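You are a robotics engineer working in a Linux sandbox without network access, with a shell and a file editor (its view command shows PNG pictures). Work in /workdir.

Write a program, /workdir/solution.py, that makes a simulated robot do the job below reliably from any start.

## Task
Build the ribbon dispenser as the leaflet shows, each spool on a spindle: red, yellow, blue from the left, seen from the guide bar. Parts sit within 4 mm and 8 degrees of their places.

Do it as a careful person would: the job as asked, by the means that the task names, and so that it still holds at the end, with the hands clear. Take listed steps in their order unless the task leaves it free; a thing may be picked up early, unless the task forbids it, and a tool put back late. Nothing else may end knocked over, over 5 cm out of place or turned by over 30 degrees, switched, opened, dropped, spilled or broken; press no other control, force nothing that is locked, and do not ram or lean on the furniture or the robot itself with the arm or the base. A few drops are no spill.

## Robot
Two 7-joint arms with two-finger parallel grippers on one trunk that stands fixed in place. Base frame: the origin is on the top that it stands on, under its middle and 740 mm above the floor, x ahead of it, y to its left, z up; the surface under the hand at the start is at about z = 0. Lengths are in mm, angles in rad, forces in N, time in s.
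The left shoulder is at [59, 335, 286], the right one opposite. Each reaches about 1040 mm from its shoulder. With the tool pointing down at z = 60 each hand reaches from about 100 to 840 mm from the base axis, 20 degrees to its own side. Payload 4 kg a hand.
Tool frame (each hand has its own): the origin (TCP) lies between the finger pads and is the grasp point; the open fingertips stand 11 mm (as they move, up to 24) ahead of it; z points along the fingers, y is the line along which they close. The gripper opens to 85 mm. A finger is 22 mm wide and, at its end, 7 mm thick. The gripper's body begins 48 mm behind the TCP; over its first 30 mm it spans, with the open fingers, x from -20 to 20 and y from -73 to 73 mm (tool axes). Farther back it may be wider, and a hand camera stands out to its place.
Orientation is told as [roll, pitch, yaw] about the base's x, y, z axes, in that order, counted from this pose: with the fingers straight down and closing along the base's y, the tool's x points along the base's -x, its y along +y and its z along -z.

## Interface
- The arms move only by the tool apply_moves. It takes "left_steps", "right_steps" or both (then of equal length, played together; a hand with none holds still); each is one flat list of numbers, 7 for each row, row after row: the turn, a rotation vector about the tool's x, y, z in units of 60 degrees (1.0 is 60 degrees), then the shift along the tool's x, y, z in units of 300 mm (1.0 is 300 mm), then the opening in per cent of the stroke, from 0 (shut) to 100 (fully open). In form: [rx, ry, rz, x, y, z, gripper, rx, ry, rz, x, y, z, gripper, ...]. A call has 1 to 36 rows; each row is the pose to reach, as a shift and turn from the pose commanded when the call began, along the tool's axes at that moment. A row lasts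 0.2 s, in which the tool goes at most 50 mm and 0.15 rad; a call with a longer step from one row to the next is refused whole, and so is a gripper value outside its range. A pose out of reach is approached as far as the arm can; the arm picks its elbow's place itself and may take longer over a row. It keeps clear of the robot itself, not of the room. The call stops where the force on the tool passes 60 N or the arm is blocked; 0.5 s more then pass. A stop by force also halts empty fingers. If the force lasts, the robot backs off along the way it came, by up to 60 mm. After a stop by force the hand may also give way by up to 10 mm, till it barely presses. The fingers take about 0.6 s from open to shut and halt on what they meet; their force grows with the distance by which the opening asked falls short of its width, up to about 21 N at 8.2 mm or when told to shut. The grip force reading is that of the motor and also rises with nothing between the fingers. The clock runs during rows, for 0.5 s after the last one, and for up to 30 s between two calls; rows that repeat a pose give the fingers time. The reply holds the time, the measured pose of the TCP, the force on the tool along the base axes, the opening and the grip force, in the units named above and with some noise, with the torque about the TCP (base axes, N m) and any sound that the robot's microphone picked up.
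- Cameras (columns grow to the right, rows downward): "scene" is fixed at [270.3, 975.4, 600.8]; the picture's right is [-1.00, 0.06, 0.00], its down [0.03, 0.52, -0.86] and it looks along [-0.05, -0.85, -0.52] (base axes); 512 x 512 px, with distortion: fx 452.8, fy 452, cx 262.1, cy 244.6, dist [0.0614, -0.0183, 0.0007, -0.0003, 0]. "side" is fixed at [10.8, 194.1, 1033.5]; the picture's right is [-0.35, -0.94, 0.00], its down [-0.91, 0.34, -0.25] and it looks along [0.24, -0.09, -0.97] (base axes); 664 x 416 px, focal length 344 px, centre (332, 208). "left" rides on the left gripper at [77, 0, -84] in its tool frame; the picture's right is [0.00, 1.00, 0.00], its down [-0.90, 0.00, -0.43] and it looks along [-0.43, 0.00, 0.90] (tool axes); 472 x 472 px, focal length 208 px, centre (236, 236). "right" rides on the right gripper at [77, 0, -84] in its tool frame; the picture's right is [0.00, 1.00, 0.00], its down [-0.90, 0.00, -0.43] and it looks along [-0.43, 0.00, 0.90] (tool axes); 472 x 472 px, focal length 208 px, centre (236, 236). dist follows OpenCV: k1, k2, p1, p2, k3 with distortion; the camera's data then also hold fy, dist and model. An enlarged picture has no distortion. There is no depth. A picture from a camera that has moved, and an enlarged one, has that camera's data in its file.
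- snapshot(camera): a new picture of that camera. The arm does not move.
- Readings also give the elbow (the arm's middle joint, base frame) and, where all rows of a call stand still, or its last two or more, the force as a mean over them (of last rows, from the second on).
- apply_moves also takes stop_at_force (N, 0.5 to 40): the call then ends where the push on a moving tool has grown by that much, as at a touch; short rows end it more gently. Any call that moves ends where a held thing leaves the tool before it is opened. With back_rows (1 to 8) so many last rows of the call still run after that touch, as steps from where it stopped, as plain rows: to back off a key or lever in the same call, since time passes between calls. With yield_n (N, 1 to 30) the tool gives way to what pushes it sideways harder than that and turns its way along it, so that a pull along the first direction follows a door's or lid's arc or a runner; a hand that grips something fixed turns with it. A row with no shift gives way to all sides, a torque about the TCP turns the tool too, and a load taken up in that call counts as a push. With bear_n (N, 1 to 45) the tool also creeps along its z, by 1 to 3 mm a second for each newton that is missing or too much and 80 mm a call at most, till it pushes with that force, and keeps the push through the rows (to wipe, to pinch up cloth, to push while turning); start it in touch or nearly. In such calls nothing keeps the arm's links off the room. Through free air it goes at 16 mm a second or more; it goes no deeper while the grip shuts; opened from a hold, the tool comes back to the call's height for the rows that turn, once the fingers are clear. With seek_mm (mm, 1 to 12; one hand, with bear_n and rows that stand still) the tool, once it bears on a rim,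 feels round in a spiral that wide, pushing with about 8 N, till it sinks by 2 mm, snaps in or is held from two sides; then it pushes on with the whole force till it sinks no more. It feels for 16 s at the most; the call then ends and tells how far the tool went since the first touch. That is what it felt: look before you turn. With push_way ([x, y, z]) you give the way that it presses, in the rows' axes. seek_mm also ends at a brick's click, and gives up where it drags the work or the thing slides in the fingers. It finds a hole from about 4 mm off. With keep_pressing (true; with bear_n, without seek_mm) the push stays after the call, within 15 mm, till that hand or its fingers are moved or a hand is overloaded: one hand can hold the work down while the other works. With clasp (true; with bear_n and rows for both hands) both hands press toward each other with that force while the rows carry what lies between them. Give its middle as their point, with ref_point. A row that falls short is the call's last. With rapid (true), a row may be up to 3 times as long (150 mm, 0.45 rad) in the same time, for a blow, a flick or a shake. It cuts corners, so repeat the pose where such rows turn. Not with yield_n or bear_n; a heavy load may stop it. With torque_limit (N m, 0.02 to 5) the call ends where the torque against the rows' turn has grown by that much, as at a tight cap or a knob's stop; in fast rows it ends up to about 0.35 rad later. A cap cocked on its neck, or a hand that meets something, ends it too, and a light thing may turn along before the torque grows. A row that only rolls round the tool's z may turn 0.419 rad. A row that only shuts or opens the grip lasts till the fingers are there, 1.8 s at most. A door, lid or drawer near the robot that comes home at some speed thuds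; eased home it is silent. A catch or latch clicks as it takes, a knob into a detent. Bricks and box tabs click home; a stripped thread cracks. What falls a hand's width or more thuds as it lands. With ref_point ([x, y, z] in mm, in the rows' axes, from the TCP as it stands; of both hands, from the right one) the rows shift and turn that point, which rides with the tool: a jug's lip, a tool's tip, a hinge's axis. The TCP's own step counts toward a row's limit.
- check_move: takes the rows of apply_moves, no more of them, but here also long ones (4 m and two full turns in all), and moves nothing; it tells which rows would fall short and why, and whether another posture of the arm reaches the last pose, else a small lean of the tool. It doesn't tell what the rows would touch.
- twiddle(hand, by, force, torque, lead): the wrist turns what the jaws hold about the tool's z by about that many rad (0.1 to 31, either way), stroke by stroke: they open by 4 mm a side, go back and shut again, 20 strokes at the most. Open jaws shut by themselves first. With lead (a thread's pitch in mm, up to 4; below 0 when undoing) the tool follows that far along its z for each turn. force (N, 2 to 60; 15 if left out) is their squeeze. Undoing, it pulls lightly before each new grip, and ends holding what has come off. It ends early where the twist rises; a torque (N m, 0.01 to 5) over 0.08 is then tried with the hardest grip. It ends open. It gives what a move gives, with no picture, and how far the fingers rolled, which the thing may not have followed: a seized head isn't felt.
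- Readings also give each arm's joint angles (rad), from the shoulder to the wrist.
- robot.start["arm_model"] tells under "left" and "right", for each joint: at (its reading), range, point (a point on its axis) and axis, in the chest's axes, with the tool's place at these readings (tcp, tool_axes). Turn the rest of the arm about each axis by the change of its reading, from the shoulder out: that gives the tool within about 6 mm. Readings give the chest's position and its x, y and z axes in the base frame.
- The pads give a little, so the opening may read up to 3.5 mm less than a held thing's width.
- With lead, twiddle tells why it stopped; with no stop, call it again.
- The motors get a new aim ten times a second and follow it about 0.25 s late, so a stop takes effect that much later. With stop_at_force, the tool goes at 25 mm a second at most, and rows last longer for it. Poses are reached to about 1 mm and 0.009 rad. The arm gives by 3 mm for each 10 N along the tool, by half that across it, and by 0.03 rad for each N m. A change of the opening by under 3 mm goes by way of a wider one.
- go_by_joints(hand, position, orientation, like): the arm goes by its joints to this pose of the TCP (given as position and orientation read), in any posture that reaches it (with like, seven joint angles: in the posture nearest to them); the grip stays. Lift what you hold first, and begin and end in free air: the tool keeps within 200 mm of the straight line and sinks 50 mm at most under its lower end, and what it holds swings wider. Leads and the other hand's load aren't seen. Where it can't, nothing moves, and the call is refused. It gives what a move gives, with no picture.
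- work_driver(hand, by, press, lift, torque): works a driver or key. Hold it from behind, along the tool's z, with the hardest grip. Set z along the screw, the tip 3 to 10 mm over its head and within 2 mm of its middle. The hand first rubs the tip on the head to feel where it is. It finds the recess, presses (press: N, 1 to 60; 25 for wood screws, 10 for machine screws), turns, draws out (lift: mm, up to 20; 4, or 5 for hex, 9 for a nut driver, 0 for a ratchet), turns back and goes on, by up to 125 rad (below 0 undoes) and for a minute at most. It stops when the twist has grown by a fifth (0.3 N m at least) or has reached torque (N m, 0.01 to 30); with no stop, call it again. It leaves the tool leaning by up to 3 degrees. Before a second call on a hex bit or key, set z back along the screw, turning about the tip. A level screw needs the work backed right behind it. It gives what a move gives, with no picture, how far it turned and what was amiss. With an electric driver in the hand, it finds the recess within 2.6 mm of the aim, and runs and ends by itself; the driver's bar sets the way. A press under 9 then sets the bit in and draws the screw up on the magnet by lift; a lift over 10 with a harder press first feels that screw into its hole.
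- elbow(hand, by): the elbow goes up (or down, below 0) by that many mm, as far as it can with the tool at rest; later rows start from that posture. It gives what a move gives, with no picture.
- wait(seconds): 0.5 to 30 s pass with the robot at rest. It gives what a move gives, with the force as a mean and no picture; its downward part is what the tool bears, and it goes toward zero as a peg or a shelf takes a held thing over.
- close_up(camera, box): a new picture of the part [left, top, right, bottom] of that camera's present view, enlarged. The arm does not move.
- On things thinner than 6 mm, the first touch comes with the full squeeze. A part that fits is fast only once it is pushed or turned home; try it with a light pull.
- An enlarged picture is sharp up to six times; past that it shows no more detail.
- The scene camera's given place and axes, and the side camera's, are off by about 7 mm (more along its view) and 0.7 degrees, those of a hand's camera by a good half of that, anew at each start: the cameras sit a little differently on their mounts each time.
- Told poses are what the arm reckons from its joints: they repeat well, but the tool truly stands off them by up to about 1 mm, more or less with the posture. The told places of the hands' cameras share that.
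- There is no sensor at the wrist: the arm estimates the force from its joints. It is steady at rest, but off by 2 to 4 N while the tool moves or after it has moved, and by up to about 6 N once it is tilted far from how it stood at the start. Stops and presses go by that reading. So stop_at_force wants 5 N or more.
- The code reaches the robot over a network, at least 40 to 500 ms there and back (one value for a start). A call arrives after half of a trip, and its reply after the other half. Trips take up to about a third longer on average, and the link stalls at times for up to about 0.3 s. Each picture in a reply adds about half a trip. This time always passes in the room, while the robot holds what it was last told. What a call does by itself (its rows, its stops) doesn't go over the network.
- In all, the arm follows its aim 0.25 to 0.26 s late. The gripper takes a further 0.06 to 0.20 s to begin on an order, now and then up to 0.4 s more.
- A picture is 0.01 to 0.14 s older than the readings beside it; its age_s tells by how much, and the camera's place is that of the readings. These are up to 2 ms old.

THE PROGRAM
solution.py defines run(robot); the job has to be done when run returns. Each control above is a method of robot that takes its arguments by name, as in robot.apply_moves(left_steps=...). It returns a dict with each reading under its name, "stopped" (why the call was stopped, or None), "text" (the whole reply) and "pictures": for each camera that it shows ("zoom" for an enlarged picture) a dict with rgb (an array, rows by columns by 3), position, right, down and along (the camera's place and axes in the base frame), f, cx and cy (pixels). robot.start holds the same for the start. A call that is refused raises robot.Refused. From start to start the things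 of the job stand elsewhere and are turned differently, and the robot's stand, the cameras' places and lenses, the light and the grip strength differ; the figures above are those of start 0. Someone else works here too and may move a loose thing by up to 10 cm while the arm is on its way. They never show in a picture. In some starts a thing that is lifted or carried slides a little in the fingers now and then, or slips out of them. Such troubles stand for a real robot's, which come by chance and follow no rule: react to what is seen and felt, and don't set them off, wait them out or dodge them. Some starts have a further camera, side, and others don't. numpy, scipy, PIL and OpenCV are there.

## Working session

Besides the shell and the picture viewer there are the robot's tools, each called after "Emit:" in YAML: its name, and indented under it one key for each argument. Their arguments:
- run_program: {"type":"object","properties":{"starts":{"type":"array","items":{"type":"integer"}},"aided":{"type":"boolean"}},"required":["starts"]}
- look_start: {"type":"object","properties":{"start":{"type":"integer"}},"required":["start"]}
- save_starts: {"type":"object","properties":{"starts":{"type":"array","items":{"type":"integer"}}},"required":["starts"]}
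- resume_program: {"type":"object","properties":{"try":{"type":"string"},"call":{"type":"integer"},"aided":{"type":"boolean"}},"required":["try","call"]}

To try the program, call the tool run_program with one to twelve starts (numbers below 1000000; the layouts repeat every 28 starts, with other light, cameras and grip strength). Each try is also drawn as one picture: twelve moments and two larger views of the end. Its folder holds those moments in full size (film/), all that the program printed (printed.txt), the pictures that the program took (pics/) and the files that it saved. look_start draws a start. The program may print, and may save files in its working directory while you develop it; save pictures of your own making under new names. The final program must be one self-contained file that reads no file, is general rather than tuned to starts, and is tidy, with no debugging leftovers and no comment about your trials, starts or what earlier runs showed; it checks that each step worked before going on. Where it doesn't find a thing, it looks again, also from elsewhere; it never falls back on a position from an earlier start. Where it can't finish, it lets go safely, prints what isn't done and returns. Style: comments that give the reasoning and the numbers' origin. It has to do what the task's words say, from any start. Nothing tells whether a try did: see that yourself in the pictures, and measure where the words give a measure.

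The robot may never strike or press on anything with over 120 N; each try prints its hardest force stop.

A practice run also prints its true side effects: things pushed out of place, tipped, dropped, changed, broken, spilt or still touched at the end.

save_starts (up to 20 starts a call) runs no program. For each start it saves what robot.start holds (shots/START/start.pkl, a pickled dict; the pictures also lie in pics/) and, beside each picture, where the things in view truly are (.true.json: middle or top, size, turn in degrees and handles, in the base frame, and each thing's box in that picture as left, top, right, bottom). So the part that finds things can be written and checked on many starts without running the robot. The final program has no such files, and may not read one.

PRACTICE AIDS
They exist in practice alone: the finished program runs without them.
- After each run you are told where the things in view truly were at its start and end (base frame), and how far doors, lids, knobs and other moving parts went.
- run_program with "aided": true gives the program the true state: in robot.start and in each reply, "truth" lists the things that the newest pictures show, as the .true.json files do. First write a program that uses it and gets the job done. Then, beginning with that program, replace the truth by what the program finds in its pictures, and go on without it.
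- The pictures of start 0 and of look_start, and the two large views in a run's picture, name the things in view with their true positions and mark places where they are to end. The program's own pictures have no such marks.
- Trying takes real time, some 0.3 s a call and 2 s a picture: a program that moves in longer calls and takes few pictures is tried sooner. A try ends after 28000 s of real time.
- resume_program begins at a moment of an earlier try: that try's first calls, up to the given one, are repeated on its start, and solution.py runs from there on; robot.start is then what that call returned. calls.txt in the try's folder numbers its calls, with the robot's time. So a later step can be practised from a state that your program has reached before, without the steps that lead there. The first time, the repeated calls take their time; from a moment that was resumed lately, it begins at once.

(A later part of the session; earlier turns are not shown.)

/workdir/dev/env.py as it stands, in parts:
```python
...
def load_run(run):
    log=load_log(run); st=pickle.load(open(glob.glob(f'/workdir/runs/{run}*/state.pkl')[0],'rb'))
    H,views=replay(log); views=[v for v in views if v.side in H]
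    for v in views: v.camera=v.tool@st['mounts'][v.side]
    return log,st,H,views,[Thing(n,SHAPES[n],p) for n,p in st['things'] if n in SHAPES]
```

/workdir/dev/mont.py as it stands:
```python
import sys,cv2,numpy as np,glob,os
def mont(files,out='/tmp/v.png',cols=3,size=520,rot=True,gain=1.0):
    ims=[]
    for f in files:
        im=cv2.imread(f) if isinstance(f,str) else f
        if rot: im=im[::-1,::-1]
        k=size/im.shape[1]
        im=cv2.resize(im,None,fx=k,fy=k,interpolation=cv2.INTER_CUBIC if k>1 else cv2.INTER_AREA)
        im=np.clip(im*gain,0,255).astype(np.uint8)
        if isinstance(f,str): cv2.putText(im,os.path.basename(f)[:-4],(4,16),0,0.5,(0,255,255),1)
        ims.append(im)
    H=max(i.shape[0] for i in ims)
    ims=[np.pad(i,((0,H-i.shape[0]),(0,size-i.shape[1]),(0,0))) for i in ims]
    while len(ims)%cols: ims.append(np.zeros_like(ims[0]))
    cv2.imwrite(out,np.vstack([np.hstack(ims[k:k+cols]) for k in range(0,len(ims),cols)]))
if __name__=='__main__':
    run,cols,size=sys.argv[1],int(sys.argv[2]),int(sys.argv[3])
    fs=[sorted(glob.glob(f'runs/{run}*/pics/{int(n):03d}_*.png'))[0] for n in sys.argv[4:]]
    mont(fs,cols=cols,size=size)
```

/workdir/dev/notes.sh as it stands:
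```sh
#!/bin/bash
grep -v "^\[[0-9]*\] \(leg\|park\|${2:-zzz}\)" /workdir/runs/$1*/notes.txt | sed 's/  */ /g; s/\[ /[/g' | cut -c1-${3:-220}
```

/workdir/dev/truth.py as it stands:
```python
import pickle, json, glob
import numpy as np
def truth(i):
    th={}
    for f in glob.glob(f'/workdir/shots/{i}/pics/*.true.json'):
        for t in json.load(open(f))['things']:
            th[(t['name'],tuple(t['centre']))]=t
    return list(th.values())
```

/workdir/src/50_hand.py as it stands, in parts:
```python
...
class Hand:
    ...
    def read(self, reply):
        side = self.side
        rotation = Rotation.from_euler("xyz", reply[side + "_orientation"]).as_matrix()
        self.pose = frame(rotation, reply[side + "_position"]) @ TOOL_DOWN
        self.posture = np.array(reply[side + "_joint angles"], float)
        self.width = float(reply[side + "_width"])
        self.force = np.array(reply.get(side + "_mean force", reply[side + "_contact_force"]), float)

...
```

```bash
cd /workdir; cat src/40_arm.py src/50_hand.py
```

```text
# ----------------------------------------------------------------------------------------------
# Arms: kinematics from robot.start["arm_model"], and balls round the links for collisions.
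# ----------------------------------------------------------------------------------------------

TOOL_DOWN = frame(np.diag([-1.0, 1.0, -1.0]))       # the orientation that reads [0, 0, 0]
SWIVELS = np.array([0, 15, -15, 30, -30, 50, -50]) * DEG    # of the elbow, from straight up


def balls_along(start, end, radius):
    count = int(np.linalg.norm(np.subtract(end, start)) / radius) + 2
    return np.c_[np.linspace(start, end, count), np.full(count, radius)]


# In the tool frame: the hand camera, the box opposite it, the wrist's own sensor, the wrist.
HAND_BALLS = np.vstack([[(84, 0, -95, 22), (58, 0, -108, 12), (-43, 0, -90, 22), (-43, 0, -106, 22)],
                        balls_along((66, -30, -150), (66, 30, -150), 23),
                        balls_along((0, 0, -120), (0, 0, -270), 41)])
# The fingers at any opening, as the other hand has to reckon with them.
FINGER_BALLS = np.vstack([balls_along((0, -50, -60), (0, 50, -60), 34), balls_along((0, -40, -5), (0, 40, -5), 34)])


def about(axis, angles):
    """Rotation matrices about one axis, or one axis for each angle."""
    return Rotation.from_rotvec(np.asarray(angles)[:, None] * axis).as_matrix()


def zyz_angles(rotations):
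    """Angles about z, y, z; of the two solutions, the one with the smaller first angle."""
    first = np.arctan2(rotations[:, 1, 2], rotations[:, 0, 2])
    second = np.arccos(np.clip(rotations[:, 2, 2], -1, 1))
    third = np.arctan2(rotations[:, 2, 1], -rotations[:, 2, 0])
    flip = np.abs(first) > np.pi / 2
    return wrapped(first + flip * np.pi), np.where(flip, -second, second), wrapped(third + flip * np.pi)


def wrapped(angle):
    return (angle + np.pi) % (2 * np.pi) - np.pi


class Arm:
    """With all joints at zero the arm stands upright, its joints about z, y, z, y, z, y, z."""

    def __init__(self, model, chest):
        undo, self.points, self.axes = chest, [], []
        for axis, point, angle in zip(model["axis"], model["point"], model["at"]):
            axis, point = unit(np.array(axis, float)), np.array(point, float)
            self.points.append(apply(undo, point))
            self.axes.append(undo[:3, :3] @ axis)
            undo = undo @ shift(*point) @ turn(*(-angle * axis)) @ shift(*-point)
        tool_axes = Rotation.from_matrix(np.array(model["tool_axes"]).T).as_matrix()
        self.home = undo @ frame(tool_axes, model["tcp"])
        self.low, self.high = np.array(model["range"]).T
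        self.signs = np.sign([axis[2 - k % 2] for k, axis in enumerate(self.axes)])
        x, y = self.points[0][:2]
        self.shoulder, elbow, wrist = (np.array([x, y, self.points[k][2]]) for k in (1, 3, 5))
        self.upper, self.fore = elbow[2] - self.shoulder[2], wrist[2] - elbow[2]
        self.hand = self.home[2, 3] - wrist[2]
        side = np.array([0, 20.0, 0])
        groups = [(1, balls_along((x, y, 30), self.shoulder - 60 * UP, 47)),
                  (1, balls_along(self.shoulder - side, self.shoulder + side, 50)),
                  (3, balls_along(self.shoulder + 70 * UP, elbow - 70 * UP, 50)),
                  (4, balls_along(elbow - side, elbow + side, 51)),
                  (5, balls_along(elbow + 70 * UP, wrist - 55 * UP, 44)),
                  (6, balls_along(wrist - 0.7 * side, wrist + 0.7 * side, 41)),
                  (7, np.c_[apply(self.home, HAND_BALLS[:, :3]), HAND_BALLS[:, 3]])]
        self.link_of = np.concatenate([np.full(len(balls), link) for link, balls in groups])
        balls = np.vstack([balls for _, balls in groups])
        self.centres, self.radii = balls[:, :3], balls[:, 3]

    def links(self, postures):
        """For each posture, how the fixed foot and the seven links have moved from zero."""
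        moved = [np.tile(np.eye(4), (len(postures), 1, 1))]
        for axis, point, angles in zip(self.axes, self.points, np.transpose(postures)):
            joint = moved[0].copy()
            joint[:, :3, :3] = about(axis, angles)
            joint[:, :3, 3] = point - joint[:, :3, :3] @ point
            moved.append(moved[-1] @ joint)
        return np.stack(moved, 1)

    def tools(self, postures):
        return self.links(postures)[:, 7] @ self.home

    def balls(self, postures):
        moved = self.links(postures)[:, self.link_of]
        return np.einsum("pbij,bj->pbi", moved[..., :3, :3], self.centres) + moved[..., :3, 3]

    def within(self, posture):
        return bool(np.all((posture > self.low + 0.02) & (posture < self.high - 0.02)))

    def solve(self, poses, swivels):
        """Postures for the poses, and their least room to a joint's end (below 0: out of reach).

        The closed form takes the joint axes to meet. They miss by some mm, so the wrist's aim is
        corrected by what the first answer falls short.
        """
        y_axis = np.array([0.0, 1.0, 0.0])
        aim = poses[:, :3, 3] - self.hand * poses[:, :3, 2] - self.shoulder
        for _ in range(2):
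            span = np.linalg.norm(aim, axis=1)
            cosine = (span ** 2 - self.upper ** 2 - self.fore ** 2) / (2 * self.upper * self.fore)
            bend = np.arccos(np.clip(cosine, -1, 1))
            lift = np.arccos(aim[:, 2] / span) - np.arctan2(self.fore * np.sin(bend),
                                                            self.upper + self.fore * np.cos(bend))
            azimuth = np.arctan2(aim[:, 1], aim[:, 0])
            facing = about(UP, azimuth)
            upper = about(unit(aim), swivels) @ facing @ about(y_axis, lift)
            first, second, third = zyz_angles(facing.transpose(0, 2, 1) @ upper)
            rest = (upper @ about(y_axis, bend)).transpose(0, 2, 1) @ poses[:, :3, :3] @ self.home[:3, :3].T
            postures = np.c_[wrapped(azimuth + first), second, third, bend,
                             np.transpose(zyz_angles(rest))] * self.signs
            aim = aim + poses[:, :3, 3] - self.tools(postures)[:, :3, 3]
        room = np.minimum(postures - self.low, self.high - postures)
        room[:, 3] = np.minimum(room[:, 3] * 3, bend - 0.3)     # a nearly straight arm tracks badly
        room[:, 6] -= 0.25      # near its end the robot spares this joint by swinging the elbow
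        return postures, room.min(1)


# ----------------------------------------------------------------------------------------------
# One hand: its moves, its grip and its camera.
# ----------------------------------------------------------------------------------------------

ROW_SHIFT, ROW_TURN, MOST_ROWS = 45.0, 0.14, 36      # a little under what a row may take
SHARPEST_BOX = 472 / 6                                # an enlargement is sharp up to six times


class Trouble(Exception):
    """A step did not go as planned; the job looks round again and goes on from what it sees."""


class Hopeless(Exception):
    """The job cannot be finished."""


class Hand:
    def __init__(self, robot, side):
        self.robot, self.side, self.other = robot, side, None
        start = robot.start
        chest = frame(np.transpose(start["chest axes"]), start["chest position"])
        self.arm = Arm(start["arm_model"][side], chest)
        self.read(start)
        self.aim, self.opening = self.pose, min(STROKE, self.width)
        self.mount = inverse(self.pose) @ View(start["pictures"][side]).told
        self.load = None        # what it holds, as a Thing in the tool frame
        self.grasp, self.park = None, self.posture

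    def read(self, reply):
        side = self.side
        rotation = Rotation.from_euler("xyz", reply[side + "_orientation"]).as_matrix()
        self.pose = frame(rotation, reply[side + "_position"]) @ TOOL_DOWN
        self.posture = np.array(reply[side + "_joint angles"], float)
        self.width = float(reply[side + "_width"])
        self.force = np.array(reply.get(side + "_mean force", reply[side + "_contact_force"]), float)

    def rows_to(self, poses, opening):
        """The flat list that apply_moves takes: steps from the present aim, along the tool's axes."""
        back, rows = inverse(self.aim), []
        for pose in poses:
            step = back @ pose
            rows += [*rotation_vector(step) / (60 * DEG), *step[:3, 3] / 300, 100 * opening / STROKE]
        return [float(number) for number in rows]

    def follow(self, poses, opening=None, **options):
        """Play one row for each pose. Returns why it was stopped, or None."""
        self.opening = self.opening if opening is None else float(np.clip(opening, 0, STROKE))
        for first in range(0, len(poses), MOST_ROWS):
            part = poses[first:first + MOST_ROWS]
            reply = self.robot.apply_moves(**{self.side + "_steps": self.rows_to(part, self.opening)},
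                                           **options)
            self.read(reply)
            stopped = reply["stopped"]
            if not stopped and "out of reach" in reply["text"] and apart(self.pose, part[-1])[0] > 3:
                stopped = "out of reach"
            self.aim = self.pose if stopped else part[-1]
            if stopped:
                return stopped
        return None

    def line(self, goal, step=ROW_SHIFT, start=None):
        """Poses along the straight way from the aim to the goal."""
        start = self.aim if start is None else start
        twist = twist_between(start, goal)
        count = int(max(np.linalg.norm(twist[:3]) / step, np.linalg.norm(twist[3:]) / ROW_TURN)) + 1
        return [nudged(start, twist * (k + 1) / count) for k in range(count)]

    def move(self, goal, step=ROW_SHIFT, opening=None, rest=0, **options):
        return self.follow(self.line(goal, step) + [goal] * rest, opening, **options)

    def grip(self, opening):
        return self.follow([self.aim] * 2, opening)

    def swing(self, pose, posture):
        """Go by the joints. Returns why it was stopped or refused, or None."""
        angles = Rotation.from_matrix((pose @ TOOL_DOWN)[:3, :3]).as_euler("xyz")
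        try:
            reply = self.robot.go_by_joints(hand=self.side, position=pose[:3, 3].tolist(),
                                            orientation=angles.tolist(), like=posture.tolist())
        except self.robot.Refused as refusal:
            return f"refused: {refusal}"
        self.read(reply)
        self.aim = self.pose if reply["stopped"] else pose
        return reply["stopped"]

    def balls(self, posture=None):
        posture = self.posture if posture is None else posture
        fingers = apply(self.arm.tools(posture[None])[0], FINGER_BALLS[:, :3])
        return np.vstack([np.c_[self.arm.balls(posture[None])[0], self.arm.radii],
                          np.c_[fingers, FINGER_BALLS[:, 3]]])

    def hanging_posture(self, radius, height, azimuth=0.0, wrist=0.0):
        """The posture with the tool straight down, this far from the column."""
        x, y = self.arm.shoulder[:2] + radius * np.array([np.cos(azimuth), np.sin(azimuth)])
        pose = shift(x, y, height) @ turn(z=azimuth + np.pi) @ TOOL_DOWN
        return np.r_[self.arm.solve(pose[None], np.zeros(1))[0][0, :6], wrist]

    def parked(self):
        return np.abs(self.posture - self.park)[:6].max() < 0.25

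    def held(self):
        """The load where it is now: a list of one Thing, or of none."""
        return [] if self.load is None else [Thing(self.load.name, self.load.shape, self.pose @ self.load.pose)]

    def view_of(self, picture):
        fingers = Thing("fingers", hand_shape(round(min(self.width, STROKE))), self.pose)
        balls = np.vstack([self.balls()[np.flatnonzero(self.arm.link_of < 7)], self.other.balls()])
        view = View(picture, self.pose @ self.mount, [fingers, MAST], balls)
        view.hand, view.tool = self, self.pose
        return view

    def look(self, points=None):
        """A picture: the whole view, or enlarged to what shows these points."""
        if points is None:
            return self.view_of(self.robot.snapshot(camera=self.side)["pictures"][self.side])
        whole = View(self.robot.start["pictures"][self.side], self.pose @ self.mount)
        pixels = np.clip(whole.project(np.array(points)), 0, whole.size)
        low, high = pixels.min(0), pixels.max(0)
        half = np.clip((high - low).max() + 12, SHARPEST_BOX, whole.size.min()) / 2
        middle = np.clip((low + high) / 2, half, whole.size - half)
        box = [round(float(value)) for value in (*(middle - half), *(middle + half))]
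        return self.view_of(self.robot.close_up(camera=self.side, box=box)["pictures"]["zoom"])


    def calibrate(self, views, thing):
        """Find how the camera truly sits on the hand, from its pictures of one thing on the table.

        With the right mount, pictures from all sides agree on where the thing is.
        Returns the thing's pose, or None if too few pictures show it well.
        """
        sightings = []
        for view in views:
            fit = fit_edges(thing.shape, thing.pose, [view], (15, 15, 8, 0.04, 0.04, 0.08),
                            search=slide_twists(14, 0.06))
            fit = fit_edges(thing.shape, fit.pose, [view], (8, 8, 8, 0.04, 0.04, 0.04))
            if fit.support > 0.6:
                wander = np.diag([0.2, 0.2, 0.2, 0.001, 0.001, 0.001]) ** 2     # of the arm's own reading
                weights = np.linalg.cholesky(np.linalg.inv(fit.variance + wander)).T
                sightings.append((view.tool, inverse(view.camera) @ fit.pose, weights))
        if len(sightings) < 3:
            return None

        def unpack(numbers):
            return (self.mount @ nudged(np.eye(4), numbers[:6]),
                    on_table(*numbers[6:]))

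        def misfit(numbers):
            mount, pose = unpack(numbers)
            return np.concatenate([numbers[:6] / (4, 4, 4, 0.008, 0.008, 0.008)] + [    # the stated play
                weights @ twist_between(pose, tool @ mount @ seen) for tool, seen, weights in sightings])

        guess = np.r_[np.zeros(6), thing.pose[:2, 3], heading(thing.pose)]
        solved = least_squares(misfit, guess, loss="soft_l1", x_scale="jac")
        note("calibrate", self.side, len(sightings), solved.x[:3], solved.x[3:6] * 1e3, np.abs(solved.fun).max())
        self.mount, pose = unpack(solved.x)
        return pose
```

```bash
cd /workdir; cat src/55_scene.py src/58_grasp.py src/60_work.py
```

```text
# ----------------------------------------------------------------------------------------------
# What stands where, and ways for the arms between it. The robot keeps clear of itself but not
# of the room, so every move is checked here first.
# ----------------------------------------------------------------------------------------------

ARM_MARGIN = 6.0        # on top of the balls, which are a little larger than the links
TRAVEL_MARGIN = 16.0    # round the fingers and their load, between the places of work
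NEAREST, FARTHEST = 255.0, 690.0    # how far from its column a hand can hang straight down

Way = collections.namedtuple("Way", "cost at empty loaded empty_posture loaded_posture")


def thinned(points, cell):
    return points[np.unique(np.floor(points / cell), axis=0, return_index=True)[1]]


def hanging(x, y, z, yaw):
    return shift(x, y, z) @ turn(z=yaw) @ TOOL_DOWN


def outline(width=STROKE / 2, load=None):
    """Sparse points on the fingers and on what they hold (a Thing in the tool frame)."""
    points = hand_points(round(width))
    return thinned(points if load is None else np.vstack([points, apply(load.pose, load.shape.filling)]), 14)


class Scene:
    def __init__(self):
        self.things = []
        self.fence = np.array([[0.0, 0.0, -1e4]])      # lines (a, b, c); inside, a x + b y + c < 0

    def fence_in(self, views, hands):
        """Where the table shows no wall stands, so the arms stay within the outline of what showed."""
        points = [hand.arm.shoulder[:2] + (x, y) for hand in hands for x in (-130, 130) for y in (-100, 100)]
        points += [corner[:2] for thing in self.things for corner in thing.bounds()]
        for view in views:
            table = (hue_names(view) == "table") & ~view.blocked
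            table &= view.rgb[..., 1] > 0.7 * np.median(view.rgb[..., 1][table])   # dark grey is bluish too
            rows, columns = np.nonzero(cv2.erode(table.astype(np.uint8), np.ones((7, 7), np.uint8))[::4, ::4])
            rays = np.c_[(4 * np.c_[columns, rows] - view.centre) / view.f, np.ones(len(rows))] @ view.camera[:3, :3].T
            rays = rays[rays[:, 2] < -0.3]
            points += list(view.eye[:2] - rays[:, :2] * view.eye[2] / rays[:, 2:])
        self.fence = ConvexHull(points).equations

    def room(self, hand, postures, points, margin, spared=(), other=None):
        """For each posture, the least room in mm that is left beyond the margins.

        points ride with the tool; other is the other arm's posture, if not its present one.
        """
        arm, partner = hand.arm, hand.other
        balls, tools = arm.balls(postures), arm.tools(postures)
        moving, far_end, near_end = arm.link_of > 1, arm.link_of > 5, arm.link_of < 4
        riding = np.einsum("pij,nj->pni", tools[:, :3, :3], points) + tools[:, None, :3, 3]
        centres = np.concatenate([balls[:, moving], riding], 1)
        radii = np.r_[arm.radii[moving] + ARM_MARGIN, np.full(len(points), margin)]
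        # From the robot's own parts, the fingers too keep the arm's margin.
        extra = np.tile(np.maximum(ARM_MARGIN - radii, 0), (len(postures), 1))
        gaps = np.minimum(centres[..., 2], -(centres[..., :2] @ self.fence[:, :2].T + self.fence[:, 2]).max(-1))
        for thing in [MAST, *self.things]:
            near = np.linalg.norm(centres - thing.middle, axis=2) < thing.shape.radius + radii + 20
            if thing not in spared and near.any():
                gaps[near] = np.minimum(gaps[near], (thing.distance(centres[near]) - extra[near] * (thing is MAST)))
        fixed = partner.balls(other)
        robot = (cdist(centres.reshape(-1, 3), fixed[:, :3]) - fixed[:, 3]).min(1).reshape(gaps.shape)
        own = np.r_[far_end[moving], np.ones(len(points), bool)]
        for k in range(len(postures)):
            to_own = (cdist(centres[k, own], balls[k, near_end]) - arm.radii[near_end]).min(1)
            robot[k, own] = np.minimum(robot[k, own], to_own)
        return (np.minimum(gaps, robot - extra) - radii).min(1)

    def way(self, hand, at, empty, loaded, width, load, part):
        """How the hand can come to the part at the pose `at` and leave it, or None.

        empty and loaded are the corners of the two paths, as shifts from `at` out to free air.
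        The cost grows as the room to obstacles and to the joints' ends gets scarce. The other
        arm is taken to be parked.
        """
        corners = np.array([*empty[::-1], np.zeros(3), *loaded])
        legs = [np.linspace(a, b, int(np.linalg.norm(b - a) / 15) + 2) for a, b in zip(corners, corners[1:])]
        poses = np.tile(at, (sum(map(len, legs)), 1, 1))
        poses[:, :3, 3] += np.vstack(legs)
        turning_point = sum(map(len, legs[:len(empty)]))
        solved, slack = hand.arm.solve(np.tile(poses, (len(SWIVELS), 1, 1)), np.repeat(SWIVELS, len(poses)))
        solved, slack = solved.reshape(len(SWIVELS), -1, 7), slack.reshape(len(SWIVELS), -1).min(1)
        room = functools.partial(self.room, hand, other=hand.other.park)
        body = thinned(apply(load.pose, load.shape.filling), 6)
        for swivel, postures, spare in zip(SWIVELS, solved, slack):
            if spare < 0.04 or np.abs(np.diff(postures, axis=0)).max() > 0.4:
                continue
            wide = room(postures, np.zeros((0, 3)), 0).min()
            if wide < 0:
                continue
            seats = [thing for thing in self.things if thing.distance(apply(at, body)).min() < 4]
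            # No other place of the elbow would help the fingers or the load.
            if (room(postures[:1], outline(width), TRAVEL_MARGIN) < 0
                    or room(postures[-1:], outline(load=load), TRAVEL_MARGIN) < 0
                    or room(postures[turning_point + 1:], body, 3, seats + [part]).min() < 0
                    or room(postures, hand_points(round(width)), 0.5, [part]).min() < 0):
                return None
            cost = abs(swivel) + max(0.0, 1 - wide / 20) + max(0.0, 1 - spare / 0.25)
            return Way(cost, at, empty, loaded, postures[0], postures[-1])
        return None

    def stepping_stones(self, hand, ends):
        """Postures to go by: the ends raised or drawn in and out, and rings round the column."""
        arm, poses = hand.arm, []
        tools = arm.tools(ends)
        for tool in tools:
            outward = unit((tool[:3, 3] - arm.shoulder) * (1, 1, 0))
            poses += [shift(*(out * outward + up * UP)) @ tool
                      for out in (0, 70, -70) for up in (0, 70, 160) if out or up]
        stones, slack = arm.solve(np.array(poses), np.zeros(len(poses)))
        stones = list(stones[slack > 0])
        for radius, height in ((290, 260), (400, 260), (300, 420), (230, 520)):
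            ring = hand.hanging_posture(radius, height)
            for azimuth, wrist in itertools.product(np.arange(-150, 151, 30) * DEG, ends[:, 6]):
                stones.append(np.r_[azimuth * arm.signs[0], ring[1:6], wrist])
        return np.array(stones)

    def route(self, hand, goal):
        """Postures that lead to the goal, with a clear straight line in joint space between them."""
        points = outline(hand.width, hand.load)
        ends = np.array([hand.posture, goal])
        # An end that is already closer than the margin may stay that close, but no closer.
        least = min(0.0, self.room(hand, ends, points, TRAVEL_MARGIN).min() - 2)

        def clear(a, b):
            sweep = np.abs(b - a) @ (700, 700, 500, 600, 300, 330, 130)     # mm for each rad, at most
            postures = np.linspace(a, b, int(sweep / 30) + 3)
            tools = hand.arm.tools(postures)
            track = tools[:, :3, 3]
            # What go_by_joints accepts, with some room: 200 mm off the line, 50 mm under its end.
            if np.linalg.norm(track - np.linspace(track[0], track[-1], len(track)), axis=1).max() > 150:
                return False
            if track[:, 2].min() < min(track[0, 2], track[-1, 2]) - 35:
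                return False
            if hand.load is not None and hand.load.shape in SPOOLS.values():    # its spindle is loose
                slope = np.abs((tools @ hand.load.pose)[:, 2, 0])
                if slope.max() > max(slope[0], slope[-1]) + 4 * DEG:
                    return False
            return self.room(hand, postures, points, TRAVEL_MARGIN).min() >= least

        if clear(*ends):
            return [goal]
        stones = self.stepping_stones(hand, ends)
        nodes = np.vstack([ends, stones[self.room(hand, stones, points, TRAVEL_MARGIN) > 0]])
        lengths, checked = cdist(nodes, nodes) + 0.5, set()
        for _ in range(300):        # the shortest way, with its legs checked only when it uses them
            total, before = dijkstra(lengths, indices=1, return_predecessors=True)
            if np.isinf(total[0]):
                break
            path = [0]
            while path[-1] != 1:
                path.append(before[path[-1]])
            for a, b in zip(path, path[1:]):
                if (a, b) not in checked and not clear(nodes[a], nodes[b]):
                    lengths[a, b] = lengths[b, a] = 0       # no leg
                    break
                checked.add((a, b))
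            else:
                return list(nodes[path[1:]])
        raise Trouble(f"no clear way for the {hand.side} hand")

# ----------------------------------------------------------------------------------------------
# Grasps, and choosing the hand and the grasp for a step.
# ----------------------------------------------------------------------------------------------

CARRY_HEIGHT = 115.0    # of a load's underside: over the finished dispenser (96 mm) and a margin
LEANS = np.array([0, 6, -6, 12, -12, 20, -20, 28, -28, 36, -36, 45, -45, 54, -54]) * DEG
FLIPS = (0.0, np.pi)

# The tool's pose in the part's frame, the width held, the openings to come with and to let go.
Grasp = collections.namedtuple("Grasp", "cost tool width opening release")
Plan = collections.namedtuple("Plan", "cost hand part grasp pick place")


def pinch(point, behind_tips, width, yaw, lean=0.0):
    """The tool that closes to this width on a point, that far behind the fingertips.

    At yaw 0 it closes along y. It leans about its closing line.
    """
    return shift(*point) @ turn(z=yaw) @ TOOL_DOWN @ turn(y=lean) @ shift(z=behind_tips - tip_ahead(width))


GRASPS = {
    # Across the thickness, 29 mm deep, so that the knuckles clear the next cheek. Best is over
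    # the centre of mass; the back and the slope serve where something stands close.
    CHEEK: [Grasp(cost, pinch(point, 13, 14, np.pi / 2 + flip, lean), 14, 28, 23)
            for cost, point in ((0.0, (0, 4, 58)), (0.8, (0, 29, 54)), (1.2, (0, -12, 48)))
            for lean in LEANS for flip in FLIPS],
    # By the last 6.5 mm of an end, which overhangs the rest by 8.5 mm.
    SPINDLE: [Grasp(0.0, pinch((21.5 - 6.5 + PAD_HALF_WIDTH, 0, 0), 6, 12, flip), 12, 24, 19) for flip in FLIPS],
    # By the top 6 mm at its middle: deeper, a finger would not fit between bar and spool.
    BAR: [Grasp(abs(lean) * 4, pinch((0, 0, 6.9), 3, 7.6, 0, lean), 7.6, 24, 11.5) for lean in LEANS[:7]],
    # Across the ribbon, between the flanges.
    **{shape: [Grasp(abs(lean) * 5, pinch((0, 0, 0), 8, 53, 0, lean), 53, 64, 61) for lean in LEANS[[0, 3, 4, 5, 6]]]
       for shape in SPOOLS.values()},
}
ROUND = (SPINDLE, *SPOOLS.values())


def same_poses(shape, pose):
    """All poses in which the part looks as it does in this one."""
    if shape in ROUND:
        return [pose @ turn(x=roll) @ turn(z=flip) for roll in LEANS for flip in FLIPS]
    return [pose @ turn(z=flip) for flip in FLIPS[:2 if shape is BAR else 1]]


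def levelled(pose):
    """A round part's pose, rolled about its axis until its z points up as far as it can."""
    return pose @ turn(x=np.arctan2(-pose[2, 1], pose[2, 2]))


def slant_of(tool):
    return np.arccos(np.clip(-tool[2, 2], -1, 1))


def way_to(scene, hand, part, pose, grasp, placing):
    """The way to the part when it is at this pose: empty along the fingers, loaded straight up.

    A spindle goes into its spool lengthwise. Next to the mast, the way up may slant away from it.
    """
    at, shape = pose @ grasp.tool, part.shape
    width = grasp.release if placing else grasp.opening
    rise = (CARRY_HEIGHT - apply(pose, shape.corners)[:, 2].min()) * UP
    if placing and shape is SPINDLE:
        empty = loaded = [42 * np.sign(grasp.tool[0, 3]) * pose[:3, 0]]
    else:
        depth = tip_ahead(width) - apply(inverse(grasp.tool), shape.corners)[:, 2].min()
        empty = [-at[:3, 2] * min(depth + 10, 50)]
        loaded = [(50 if placing and shape in SPOOLS.values() else 20) * UP]
    load = Thing(part.name, shape, inverse(grasp.tool))
    for slant in (0, 50)[:1 + (np.hypot(*pose[:2, 3]) < 170)]:
        top = rise + slant * unit(pose[:3, 3] * (1, 1, 0) + (40, 0, 0))
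        paths = ([*path, path[-1] * (1, 1, 0) + top] for path in (empty, loaded))
        way = scene.way(hand, at, *paths, width, load, part)
        if way is not None:
            return way
    return None


def best_way(scene, hand, part, pose, grasp, placing):
    """The cheapest way over all poses that are the same to the part; upright tools are cheap."""
    best = None
    for same in sorted(same_poses(part.shape, pose), key=lambda same: slant_of(same @ grasp.tool)):
        cost = 2 * slant_of(same @ grasp.tool)
        if cost > 2.1 or (best is not None and cost >= best.cost):
            break
        if placing and part.shape is SPINDLE:       # the fingers stop just short of the flange
            same = same @ shift(0.8 * np.sign(grasp.tool[0, 3]))
        way = way_to(scene, hand, part, same, grasp, placing)
        if way is not None and (best is None or cost + way.cost < best.cost):
            best = way._replace(cost=cost + way.cost)
    return best


def best_plans(scene, hands, part, targets):
    """For each target pose the cheapest way to take the part and bring it there, or None."""
    best = [None] * len(targets)

    def least_cost(option):
        hand, grasp = option
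        lean = 0 if part.shape in ROUND else slant_of(grasp.tool)
        return grasp.cost + 4 * lean + (0.3 if hand.parked() else 0.0)

    for hand, grasp in sorted(itertools.product(hands, GRASPS[part.shape]), key=least_cost):
        hopeful = [k for k, plan in enumerate(best) if plan is None or plan.cost > least_cost((hand, grasp))]
        pick = best_way(scene, hand, part, part.pose, grasp, False) if hopeful else None
        for k in hopeful if pick else []:
            place = best_way(scene, hand, part, targets[k], grasp, True)
            if place is not None:
                cost = grasp.cost + pick.cost + place.cost + (0.3 if hand.parked() else 0.0)
                if best[k] is None or cost < best[k].cost:
                    best[k] = Plan(cost, hand, part, grasp, pick, place)
    return best

# ----------------------------------------------------------------------------------------------
# Getting about, and knowing where things are.
# ----------------------------------------------------------------------------------------------

WRIST_TURNS = (-2.1, 0.0, 2.1)      # three views all round, clear of the last joint's ends
TABLE = ((-160.0, -760.0), (800.0, 760.0))      # as far as the hands reach
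ROOM = ((-300.0, -1000.0), (1100.0, 1000.0))
ON_TABLE = (4, 4, 0.3, 0.002, 0.002, 0.06)      # doubts about a thing that stands on the table
GOOD_SUPPORT = 0.65
LOOKOUTS = [np.array([x, y, 0.0]) for x in (150, 480) for y in (-480, -160, 160, 480)]

# What is on the table at the start: name, shape, how many, and the height of its origin.
STOCK = [*((f"{colour} spool", shape, 1, SPOOL_SEAT_Z) for colour, shape in SPOOLS.items()),
         ("spool rest", SPOOL_REST, 1, 0), ("spindle rest", SPINDLE_REST, 1, 0),
         ("bar", BAR, 1, 10), ("cheek", CHEEK, 4, 0)]


class Workplace:
    def __init__(self, robot):
        self.hands = left, right = Hand(robot, "left"), Hand(robot, "right")
        left.other, right.other = right, left
        self.scene, self.views, self.base = Scene(), [], None
        _JOB[0] = self  #dev

    def named(self, name):
        return [thing for thing in self.scene.things if thing.name == name]

    def others(self, *things):
        return [other for other in self.scene.things if other not in things]

    def travel(self, hand, posture):
        for leg in self.scene.route(hand, posture):
            why = hand.swing(hand.arm.tools(leg[None])[0], leg)
            note("leg", hand.side, leg, np.abs(hand.posture - leg).max(), why)
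            if why:
                raise Trouble(f"the {hand.side} arm did not get through ({why})")

    def go(self, hand, posture):
        """Only one hand works at a time; the other waits high beside its column."""
        if not hand.other.parked():
            self.travel(hand.other, np.r_[hand.other.park[:6], hand.other.posture[6].clip(-2.1, 2.1)])
        self.travel(hand, posture)

    def look_round(self, hand, close=None):
        """Whole views with the wrist turned all round; and enlarged ones of `close`, if given."""
        whole, enlarged = [], []
        for wrist in WRIST_TURNS[::-1 if hand.posture[6] > 0 else 1]:
            hand.move(hand.aim @ turn(z=wrist - hand.posture[6]), rest=2)
            whole.append(hand.look())
            if close is not None:
                enlarged.append(hand.look(close.bounds(15)))
        self.views += whole
        return whole, enlarged

    def viewpoint(self, hand, point, height):
        """The posture nearest over the point in which the hand can look round, or None."""
        offsets = np.mgrid[-240:241:40, -240:241:40].reshape(2, -1).T
        for offset in sorted(offsets, key=np.linalg.norm):
            away = point[:2] + offset - hand.arm.shoulder[:2]
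            if NEAREST < np.linalg.norm(away) < FARTHEST:
                posture = hand.hanging_posture(np.linalg.norm(away), height, np.arctan2(away[1], away[0]))
                sweep = np.array([np.r_[posture[:6], wrist] for wrist in np.linspace(-2.1, 2.1, 9)])
                if (hand.arm.within(posture) and self.scene.room(
                        hand, sweep, outline(STROKE), 25, other=hand.other.park).min() > 10):
                    return np.r_[posture[:6], np.copysign(2.1, hand.posture[6])]
        return None

    def look_down_on(self, point, height=260):
        """Look round over the point, with the hand that gets nearest; a load would block the view."""
        options = [(hand, self.viewpoint(hand, point, height)) for hand in self.hands]
        options = [(np.linalg.norm((hand.arm.tools(posture[None])[0, :3, 3] - point)[:2])
                    + 300 * (hand.load is not None) + 40 * hand.parked(), hand, posture)
                   for hand, posture in options if posture is not None]
        if options:
            _, hand, posture = min(options, key=lambda option: option[0])
            self.go(hand, posture)
            self.look_round(hand)

    def spot(self, shape, stances, known, least_support=0.72):
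        pose = find(shape, stances, self.views, known, ROOM if shape is LEAFLET else TABLE, least_support)
        note("find", shape.colour, None if pose is None else np.r_[pose[:3, 3], heading(pose) / DEG],
             sorted([f[:3] for f in FINDS], key=lambda f: -f[0] - f[1])[:3]); FINDS.clear()
        return pose

    def search(self, name, shape, stances, known, near=None, least_support=0.72):
        """The pose of a thing: from the pictures at hand, else from more and more places."""
        middle = np.array([300.0, 0, 0]) if near is None else near
        lookouts = sorted(LOOKOUTS, key=lambda point: np.linalg.norm(point - middle))
        for point in [None] * bool(self.views) + [near] * (near is not None) + lookouts:
            if point is not None:
                self.look_down_on(point)
            pose = self.spot(shape, stances, known, least_support)
            if pose is not None:
                return pose
        raise Hopeless(f"the {name} is nowhere to be seen")

    def add(self, name, shape, height=0, least_support=0.72):
        pose = self.search(name, shape, [shift(z=height)], self.scene.things, None, least_support)
        self.scene.things.append(Thing(name, shape, pose))
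        return self.scene.things[-1]

    def choose_parks(self):
        """Each hand waits 650 mm up, over the other's wrist, and to its own side if no wall is there."""
        for hand in self.hands:
            outward = np.sign(hand.arm.shoulder[1]) * hand.arm.signs[0]
            for degrees in (45, 25, 0, 70, -20, -40):
                hand.park = np.array([outward * degrees * DEG, -0.1, 0, 0.82, 0, 1.95, 0])
                sweep = np.array([np.r_[hand.park[:6], wrist] for wrist in np.linspace(-2.1, 2.1, 7)])
                if self.scene.room(hand, sweep, outline(STROKE), 20, other=np.zeros(7)).min() > 0:
                    break
            note("park", hand.side, degrees)

    def survey(self):
        # Nothing is known yet, so the hands first only rise and turn where they are.
        for hand in self.hands:
            hand.move(shift(z=max(0.0, 330 - hand.aim[2, 3])) @ hand.aim, opening=STROKE)
            self.look_round(hand)
        # Till the cameras are calibrated their pictures disagree by some mm, so less support will do.
        pose = self.spot(LEAFLET, [np.eye(4)], [], 0.45)
        if pose is None:
            raise Hopeless("the leaflet is not in sight")
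        self.scene.things.append(Thing("leaflet", LEAFLET, pose))
        self.scene.fence_in(self.views, self.hands)
        self.choose_parks()
        self.base = base = self.add("base", BASE, 0, 0.55)
        for hand in self.hands:
            posture = self.viewpoint(hand, base.middle, 220)
            if posture is None:
                continue
            self.go(hand, posture)
            _, enlarged = self.look_round(hand, base)
            pose = hand.calibrate([view for view in self.views if view.hand is hand] + enlarged, base)
            base.pose = base.pose if pose is None else pose
            note("base", base.pose[:3, 3], heading(base.pose) / DEG)
        for view in self.views:
            view.camera = view.tool @ view.hand.mount
        self.scene.fence_in(self.views, self.hands)
        for name, shape, count, height in STOCK:
            for _ in range(count):
                self.add(name, shape, height)
        rest = self.named("spindle rest")[0]
        rest.riders = [Thing("spindle", SPINDLE, rest.pose @ shift(0, seat, SPINDLE_SEAT_Z)) for seat in SPINDLE_SEATS]
        self.scene.things += rest.riders
        self.named("spool rest")[0].riders = [self.named(f"{colour} spool")[0] for colour in BAY_X]

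    def measure(self, hand, thing, doubt=ON_TABLE, reach=5.0, view=None):
        """Fit the thing to a close picture. Returns whether it is there."""
        view = hand.look(thing.bounds(reach)) if view is None else view
        fit = fit_edges(thing.shape, thing.pose, [view], doubt, self.others(thing) + hand.held(),
                        slide_twists(reach, min(0.15, reach / thing.shape.radius)))
        note("measure", thing.name, round(fit.support, 2), fit.count, twist_between(thing.pose, fit.pose) * (1, 1, 1, 1e3, 1e3, 1e3))
        if fit.support < GOOD_SUPPORT or fit.count < 25:
            return False
        thing.move_to(fit.pose)
        return True

    def measure_load(self, hand, view):
        """Fit the load to the picture. It may have slid or turned between the pads, but not across them."""
        held = hand.held()[0]
        x, y, z = hand.pose[:3, :3].T
        none, lever = np.zeros(3), held.pose[:3, 3] - apply(hand.pose, (0, 0, tip_ahead(hand.width) - 10))
        along_x, along_y, along_z = (np.r_[axis, none] for axis in (x, y, z))
        about_x, about_y, about_z = (np.r_[np.cross(axis, lever), axis] for axis in (x, y, z))
        doubt = np.array([3 * along_x, 0.7 * along_y, 3 * along_z, 0.01 * about_x, 0.08 * about_y, 0.01 * about_z])
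        fit = fit_edges(held.shape, held.pose, [view], doubt, self.scene.things,
                        [5 * along_x, 5 * along_z, 0.14 * about_y, 1.0 * along_y])
        change = twist_between(hand.load.pose, inverse(hand.pose) @ fit.pose)
        note("load", held.name, round(fit.support, 2), fit.count, change * (1, 1, 1, 1e3, 1e3, 1e3), np.sqrt(np.diag(fit.variance)) * (1, 1, 1, 1e3, 1e3, 1e3))
        if fit.support < GOOD_SUPPORT or fit.count < 25:
            return False
        hand.load.pose = inverse(hand.pose) @ fit.pose
        return True
```

```bash
cd /workdir; cat dev/env.py dev/build.py dev/recorder.py; ls runs | tail -20
```

```text
import sys,glob,pickle,time
sys.path.insert(0,'/workdir/dev')
for _f in sorted(glob.glob('/workdir/src/*.py')): exec(compile(open(_f).read(),_f,'exec'))
_JOB=[None]; VERBOSE[0]=True
from truth import truth
from mont import mont
np.set_printoptions(precision=2,suppress=True,linewidth=170)
def true_things(layout):
    out=[]
    for t in truth(layout%28):
        n=t['name']; x,y,z=t['centre']; a=t['yaw']*DEG
        if n=='dispenser base': out.append(Thing('base',BASE,on_table(x,y,a)))
        elif n=='dispenser cheek': out.append(Thing('cheek',CHEEK,on_table(x,y,a)))
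        elif n=='spool spindle': out.append(Thing('spindle',SPINDLE,on_table(x,y,a+np.pi/2,z)))
        elif n.endswith('ribbon spool'): c=n.split()[0]; out.append(Thing(c+' spool',SPOOLS[c],on_table(x,y,a+np.pi/2,z)))
        elif n=='guide bar': out.append(Thing('bar',BAR,on_table(x,y,a,z)))
        elif n=='spindle rest': out.append(Thing(n,SPINDLE_REST,on_table(x,y,a)))
        elif n=='spool rest': out.append(Thing(n,SPOOL_REST,on_table(x,y,a)))
        elif n=='leaflet': out.append(Thing(n,LEAFLET,on_table(x,y,a)))
        else:
            s=Shape('other'); a_,b_,c_=t['size']; s.box((-a_/2,-b_/2,0),(a_/2,b_/2,c_)); out.append(Thing(n,s,on_table(x,y,a)))
    return out
class FakeRobot:
    class Refused(Exception): pass
    def __init__(s,start): s.start=start
def load_log(run): return pickle.load(open(glob.glob(f'/workdir/runs/{run}*/log.pkl')[0],'rb'))
def replay(log):
    """yields (index, hand or None, view)"""
    r=FakeRobot(log[0][2]); H={s:Hand(r,s) for s in('left','right')}
    H['left'].other,H['right'].other=H['right'],H['left']
    out=[]
    for i,(m,k,rep) in enumerate(log):
        if 'left_position' in rep:
            for h in H.values(): h.read(rep)
        for n,p in rep.get('pictures',{}).items():
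            cam=k.get('camera',n)
            if cam in H: v=H[cam].view_of(p); v.side=cam; v.tool=H[cam].pose; v.posture=H[cam].posture; v.width=H[cam].width
            else: v=View(p,balls=np.vstack([H['left'].balls(),H['right'].balls()]),blockers=[MAST]); v.side=cam
            v.index=i; out.append(v)
    return H,out
def draw(view,things,scale=2,colour=(0,255,0),crop=None):
    im=cv2.resize(np.ascontiguousarray(view.rgb[:,:,::-1]),None,fx=scale,fy=scale,interpolation=cv2.INTER_CUBIC)
    for t in things:
        if view.depth(t.middle)<20: continue
        eye=apply(inverse(t.pose),view.eye)
        loc,_=t.shape.edge_points(eye,max(0.5,2.5/view.scale(t.middle)))
        k=~t.shape.hides(loc,eye); P=apply(t.pose,loc[k])
        for o in things:
            if o is not t and len(P): P=P[~o.hides(P,view.eye)]
        px,s=view.open_at(P)
        for u,v in (px[s]+0.5)*scale-0.5: im[int(round(v)),int(round(u))]=colour
    if crop is not None:
        px=(view.project(crop)+.5)*scale; lo=np.clip(px.min(0)-10,0,None).astype(int); hi=(px.max(0)+10).astype(int); im=im[lo[1]:hi[1],lo[0]:hi[0]]
    return im
def plan_view(things,title='',extra=(),k=0.55):
    im=np.full((int(800*k),int(1300*k),3),255,np.uint8)
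    P=lambda p:np.stack([(650-p[...,1])*k,(700-p[...,0])*k],-1).round().astype(np.int32)
    col={'red spool':(0,0,255),'yellow spool':(0,200,200),'blue spool':(255,0,0),'base':(30,60,120),'bar':(0,140,180)}
    for y in(330,-330):
        c=tuple(int(v) for v in P(np.array([60,y,0]))); cv2.circle(im,c,int(46*k),(120,120,120),-1); cv2.circle(im,c,int(242*k),(200,200,200),1)
    things=[MAST]+list(things)
    for i,t in enumerate(things):
        for c in t.shape.pieces: cv2.polylines(im,[cv2.convexHull(P(apply(t.pose,c)))],True,col.get(t.name,(0,0,0)),1)
        if t.name=='cheek': cv2.circle(im,tuple(int(v) for v in P(apply(t.pose,(0,-42,0)))),3,(0,160,0),-1); cv2.putText(im,str([u for u in things if u.name=='cheek'].index(t)),tuple(int(v)+6 for v in P(t.pose[:3,3])),0,0.4,(0,0,200),1)
    cv2.putText(im,title,(5,20),0,0.7,(0,0,0),2); return im
SHAPES={'base':BASE,'cheek':CHEEK,'spindle':SPINDLE,'bar':BAR,'leaflet':LEAFLET,'spool rest':SPOOL_REST,'spindle rest':SPINDLE_REST,**{c+' spool':s for c,s in SPOOLS.items()}}
def load_run(run):
    log=load_log(run); st=pickle.load(open(glob.glob(f'/workdir/runs/{run}*/state.pkl')[0],'rb'))
    H,views=replay(log); views=[v for v in views if v.side in H]
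    for v in views: v.camera=v.tool@st['mounts'][v.side]
    return log,st,H,views,[Thing(n,SHAPES[n],p) for n,p in st['things'] if n in SHAPES]
import glob,sys
src=''.join(open(f).read() for f in sorted(glob.glob('/workdir/src/*.py')))
if len(sys.argv)>1:
    src+='\n'+open('/workdir/dev/recorder.py').read()
    if sys.argv[1]!='-': src+='\n'+open(sys.argv[1]).read()
    src+='\n_run=run\ndef run(robot):\n    _recorded(_run,robot)\n'
open('/workdir/solution.py','w').write(src)
import pickle as _pickle, time as _time, traceback as _tb
class _Rec:
    def __init__(s,robot): s._r=robot; s.start=robot.start; s.Refused=robot.Refused; s.log=[('start',{},robot.start)]
    def __getattr__(s,name):
        def call(**kw):
            try: rep=getattr(s._r,name)(**kw)
            except s._r.Refused as e:
                s.log.append((name,kw,{'refused':str(e)})); raise
            s.log.append((name,kw,rep)); return rep
        return call
_REC=[None]; _JOB=[None]
def _recorded(f,robot):
    r=_Rec(robot); _REC[0]=r; t=_time.time()
    try: f(r)
    except Exception: NOTES.append(_tb.format_exc()); print(_tb.format_exc()[-700:])
    finally:
        _pickle.dump(r.log,open('log.pkl','wb')); open('notes.txt','w').write('\n'.join(NOTES)+'\n')
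        j=_JOB[0]
        if j: _pickle.dump(dict(mounts={h.side:h.mount for h in j.hands},parks={h.side:h.park for h in j.hands},fence=j.scene.fence,things=[(t.name,t.pose) for t in j.scene.things]),open('state.pkl','wb'))
        print('real s',round(_time.time()-t),'cpu',round(_time.process_time()))
007_start7
008_start7
009_start200
009_start201
009_start202
009_start203
009_start204
009_start205
009_start206
009_start207
009_start208
009_start209
009_start210
009_start211
010_start0
010_start205
011_start0
012_start0
012_start13
012_start6
```

```bash
cd /workdir; for s in 0 6 13; do echo == $s; bash dev/notes.sh 012_start$s 'find\|calib' 200 | awk '/take spindle/{f=1} f' | head -70; done
```

```text
== 0
[126] take spindle left 0.3 0.03 0.02
[131] measure spindle 0.92 256 [0.14 -0.23 0.84 -1.31 1.32 -4.45]
[133] measure spindle 0.88 303 [0.01 0.2 -0.46 -0.16 0.16 -0.81]
[135] width 12.1 [-0.11 0.28 0. 0. -0. 0. ]
[140] load spindle 0.96 158 [-0.03 -0.08 -0.1 0.2 -7.96 13.48] [0.09 0.08 0.27 8.51 7.96 2.55]
[140] measure red spool 0.93 391 [0.03 0.03 -0.13 1.78 -1.95 -1.35]
[142] load spindle 0.95 107 [-0.46 -0.13 0.96 0.1 -23.95 -0.8 ] [0.17 0.15 0.47 11.08 11.08 3.66]
[142] measure red spool 0.87 506 [0.05 0.33 -0.07 -1.05 1.16 1.33]
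[145] measure red spool 0.97 546 [-0.37 0.2 0.2 0.61 -0.65 8.96]
[145] load spindle 0.98 51 [0.21 0.15 -0.18 -0.14 23.33 0.88] [0.33 0.31 1.8 13.5 13.71 7.85]
[145] thread None [0.21 -0.38 -0.2 ] [-1.48 -0.27 -0.98]
[148] take red spool left 0.01 0.09 0.15
[151] measure red spool 0.97 1043 [0.57 0.42 -0.29 0.04 -0.05 5.79]
[153] measure red spool 0.97 987 [-0.15 -0.17 0.13 0.12 -0.13 0.04]
[155] width 55.7 [-0.59 0.2 0.05 -0. -0. -0. ]
[160] load red spool 0.96 642 [-0.8 -0.66 -0.1 0.34 -0.13 6.74] [0.03 0.03 0.04 7.41 6.75 1.08]
[160] measure base 0.92 691 [-0.38 0.28 0.11 -2.35 -2.04 -1.51]
[162] load red spool 0.95 588 [0.03 0.01 -0.01 0.01 -0.08 0.32] [0.03 0.03 0.05 7.42 6.76 1.23]
[162] measure base 0.9 838 [0.3 0.25 0.02 0.13 -0.34 0.77]
[162] stick out 0.23
[164] lower None [0.21 -0.08 -0.44] [-2. 0.8 0.6]
[169] measure base 0.91 1463 [-0. 0.16 0.13 1. -0.62 -0.87]
[169] seated red spool 0.85 392 [0.08 -0.4 -0.64 1.06 -3.95 -4.77]
[169] take spindle left 0. 0.03 0.03
[172] measure spindle 0.91 256 [-0.49 0.54 0.94 -1.38 1.4 -4.84]
[174] measure spindle 0.87 303 [-0.05 -0.01 -0.5 0.05 -0.05 -0.5 ]
[176] width 12.1 [0.09 -0.15 -0.33 -0. -0. -0. ]
[182] load spindle 0.98 158 [0.06 0.02 0.23 -0.08 -7.51 -5.39] [0.09 0.08 0.27 8.29 8.26 2.58]
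[182] measure yellow spool 0.96 388 [0.59 -0.11 0.1 -1.49 1.63 -27.91]
[184] load spindle 0.96 102 [-1.06 -0.01 1.8 0.07 -34.49 -1.54] [0.22 0.18 0.56 12.26 12.83 4.16]
[184] measure yellow spool 0.92 504 [-0.04 0.05 -0.29 0.96 -1.05 0.41]
[187] measure yellow spool 0.93 689 [-13.8 -12.59 1.23 -15.13 15.85 23.26]
[187] load spindle 1. 15 [0.22 0.04 -0.29 -0.04 13.85 0.16] [1.36 1.15 3.03 45.25 50.75 9.93]
[187] thread None [19.03 -0.65 -0.86] [-1.53 0.39 -0.21]
[189] measure yellow spool 0.46 673 [-12.09 -11.36 0.84 4.14 -5.44 -102.49]
[189] load spindle 0.37 49 [4.1 0.03 2.9 -0.05 -58.87 0.16] [0.57 0.4 2.57 41.74 44.66 8.78]
[189] thread None [0.14 -0.09 0.1 ] [-0.44 0.77 -0.97]
[192] take yellow spool left 0.05 1.28 0.15
[195] measure yellow spool 0.24 1018 [2.39 4.12 0.44 0.31 -0.37 -63.34]
[195] END the yellow spool is not where it was
== 6
[122] take spindle right 0.01 0.06 0.11
[125] measure spindle 0.67 254 [-3. -1.07 -0.21 -0.01 -0.01 -13.74]
[127] measure spindle 0.92 303 [2.31 -1.47 0.13 -0.3 -0.5 -0.6 ]
[129] width 12. [0.32 -0.12 0.5 0. 0. 0. ]
[134] load spindle 0.98 160 [0.08 0.16 0.28 -0.2 -7.27 -2.87] [0.12 0.03 0.28 9.95 6.12 2.54]
[134] measure red spool 0.95 393 [-0.17 -0.57 0.32 0.15 -1.62 -4.69]
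[136] load spindle 0.8 102 [-2.03 -0.26 3.69 0.02 -79.76 1.74] [0.32 0.05 0.63 10.03 16.67 4.4 ]
[136] measure red spool 0.92 507 [-0.1 0.6 -0.19 -0.09 1.04 2.84]
[139] measure red spool 0.27 500 [-4.72 -7.92 0.16 -0.03 0.32 -15.68]
[139] load spindle 0.61 33 [-4.51 -0.26 -1.77 0.47 6.65 -2.6 ] [0.7 0.34 2.71 10.37 31.61 8.57]
[139] thread None [-0.24 -0.06 0.06] [-0.98 1.99 -0.17]
[142] take red spool right 0.01 0.15 0.18
[145] measure red spool 0.24 1008 [0.27 -3.72 -0.2 0.13 -0.59 105.56]
[145] END the red spool is not where it was
== 13
[125] take spindle left 0. 0.11 0.01
[128] measure spindle 0.81 260 [0.6 -0.93 0.6 1.61 1.01 -2.49]
[130] measure spindle 0.9 305 [0.12 0.04 -0.57 0.68 0.43 0.57]
[132] width 12. [-0.04 -0.23 -0.13 0. 0. -0. ]
[137] load spindle 0.99 157 [-0.1 0.18 0.77 -0.18 -9.25 -4.65] [0.05 0.12 0.28 6.7 9.56 2.66]
[137] measure red spool 0.91 394 [0.85 0.09 -0.03 2.24 0.87 5.04]
[139] load spindle 0.85 103 [-0.82 -0.17 1.4 0.05 -32.18 3.39] [0.11 0.29 0.56 12.99 10.47 3.85]
[139] measure red spool 0.89 503 [-0.04 -0.09 0.49 -3.13 -1.23 2.33]
[142] measure red spool 0.3 498 [2.27 -4.69 0.35 -0.53 -0.2 -9.66]
[142] load spindle 0.24 45 [2.44 0.79 2.39 -0.96 -36.26 5.24] [0.34 1.09 3.09 60.53 25.42 8.76]
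[142] thread None [-0.11 0.25 -0.39] [-1.28 -1.63 1.01]
[145] take red spool left 0.01 0.05 0.12
[148] measure red spool 0.26 1092 [2.03 -5.58 0.64 -2.92 -1.13 0.72]
[148] END the red spool is not where it was
```

```bash
cd /workdir; cat dev/mont.py; cat > /tmp/a.py <<'E'
exec(open('/workdir/dev/env.py').read())
import sys
run=sys.argv[1]; idx=list(map(int,sys.argv[2:]))
log,st,H,views,things=load_run(run)
ims=[]
for v in views:
    if v.index in idx or v.index+1 in idx:
        print(v.index,v.rgb.shape,v.f,v.tool[:3,3],v.width)
        ims.append(v.rgb[:,:,::-1])
print(len(ims))
cv2.imwrite('/tmp/v.png',np.hstack([cv2.resize(np.ascontiguousarray(i),(600,600),interpolation=cv2.INTER_CUBIC) for i in ims]))
E
python3 /tmp/a.py 012_start6 134 136 139
```

```text
import sys,cv2,numpy as np,glob,os
def mont(files,out='/tmp/v.png',cols=3,size=520,rot=True,gain=1.0):
    ims=[]
    for f in files:
        im=cv2.imread(f) if isinstance(f,str) else f
        if rot: im=im[::-1,::-1]
        k=size/im.shape[1]
        im=cv2.resize(im,None,fx=k,fy=k,interpolation=cv2.INTER_CUBIC if k>1 else cv2.INTER_AREA)
        im=np.clip(im*gain,0,255).astype(np.uint8)
        if isinstance(f,str): cv2.putText(im,os.path.basename(f)[:-4],(4,16),0,0.5,(0,255,255),1)
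        ims.append(im)
    H=max(i.shape[0] for i in ims)
    ims=[np.pad(i,((0,H-i.shape[0]),(0,size-i.shape[1]),(0,0))) for i in ims]
    while len(ims)%cols: ims.append(np.zeros_like(ims[0]))
    cv2.imwrite(out,np.vstack([np.hstack(ims[k:k+cols]) for k in range(0,len(ims),cols)]))
if __name__=='__main__':
    run,cols,size=sys.argv[1],int(sys.argv[2]),int(sys.argv[3])
    fs=[sorted(glob.glob(f'runs/{run}*/pics/{int(n):03d}_*.png'))[0] for n in sys.argv[4:]]
    mont(fs,cols=cols,size=size)
133 (472, 472, 3) 530.5 [541.1  11.2 140.5] 12.0
135 (472, 472, 3) 421.2 [540.5  11.1  57.2] 11.6
138 (472, 472, 3) 391.0 [582.2  14.7  59.1] 11.6
3
```

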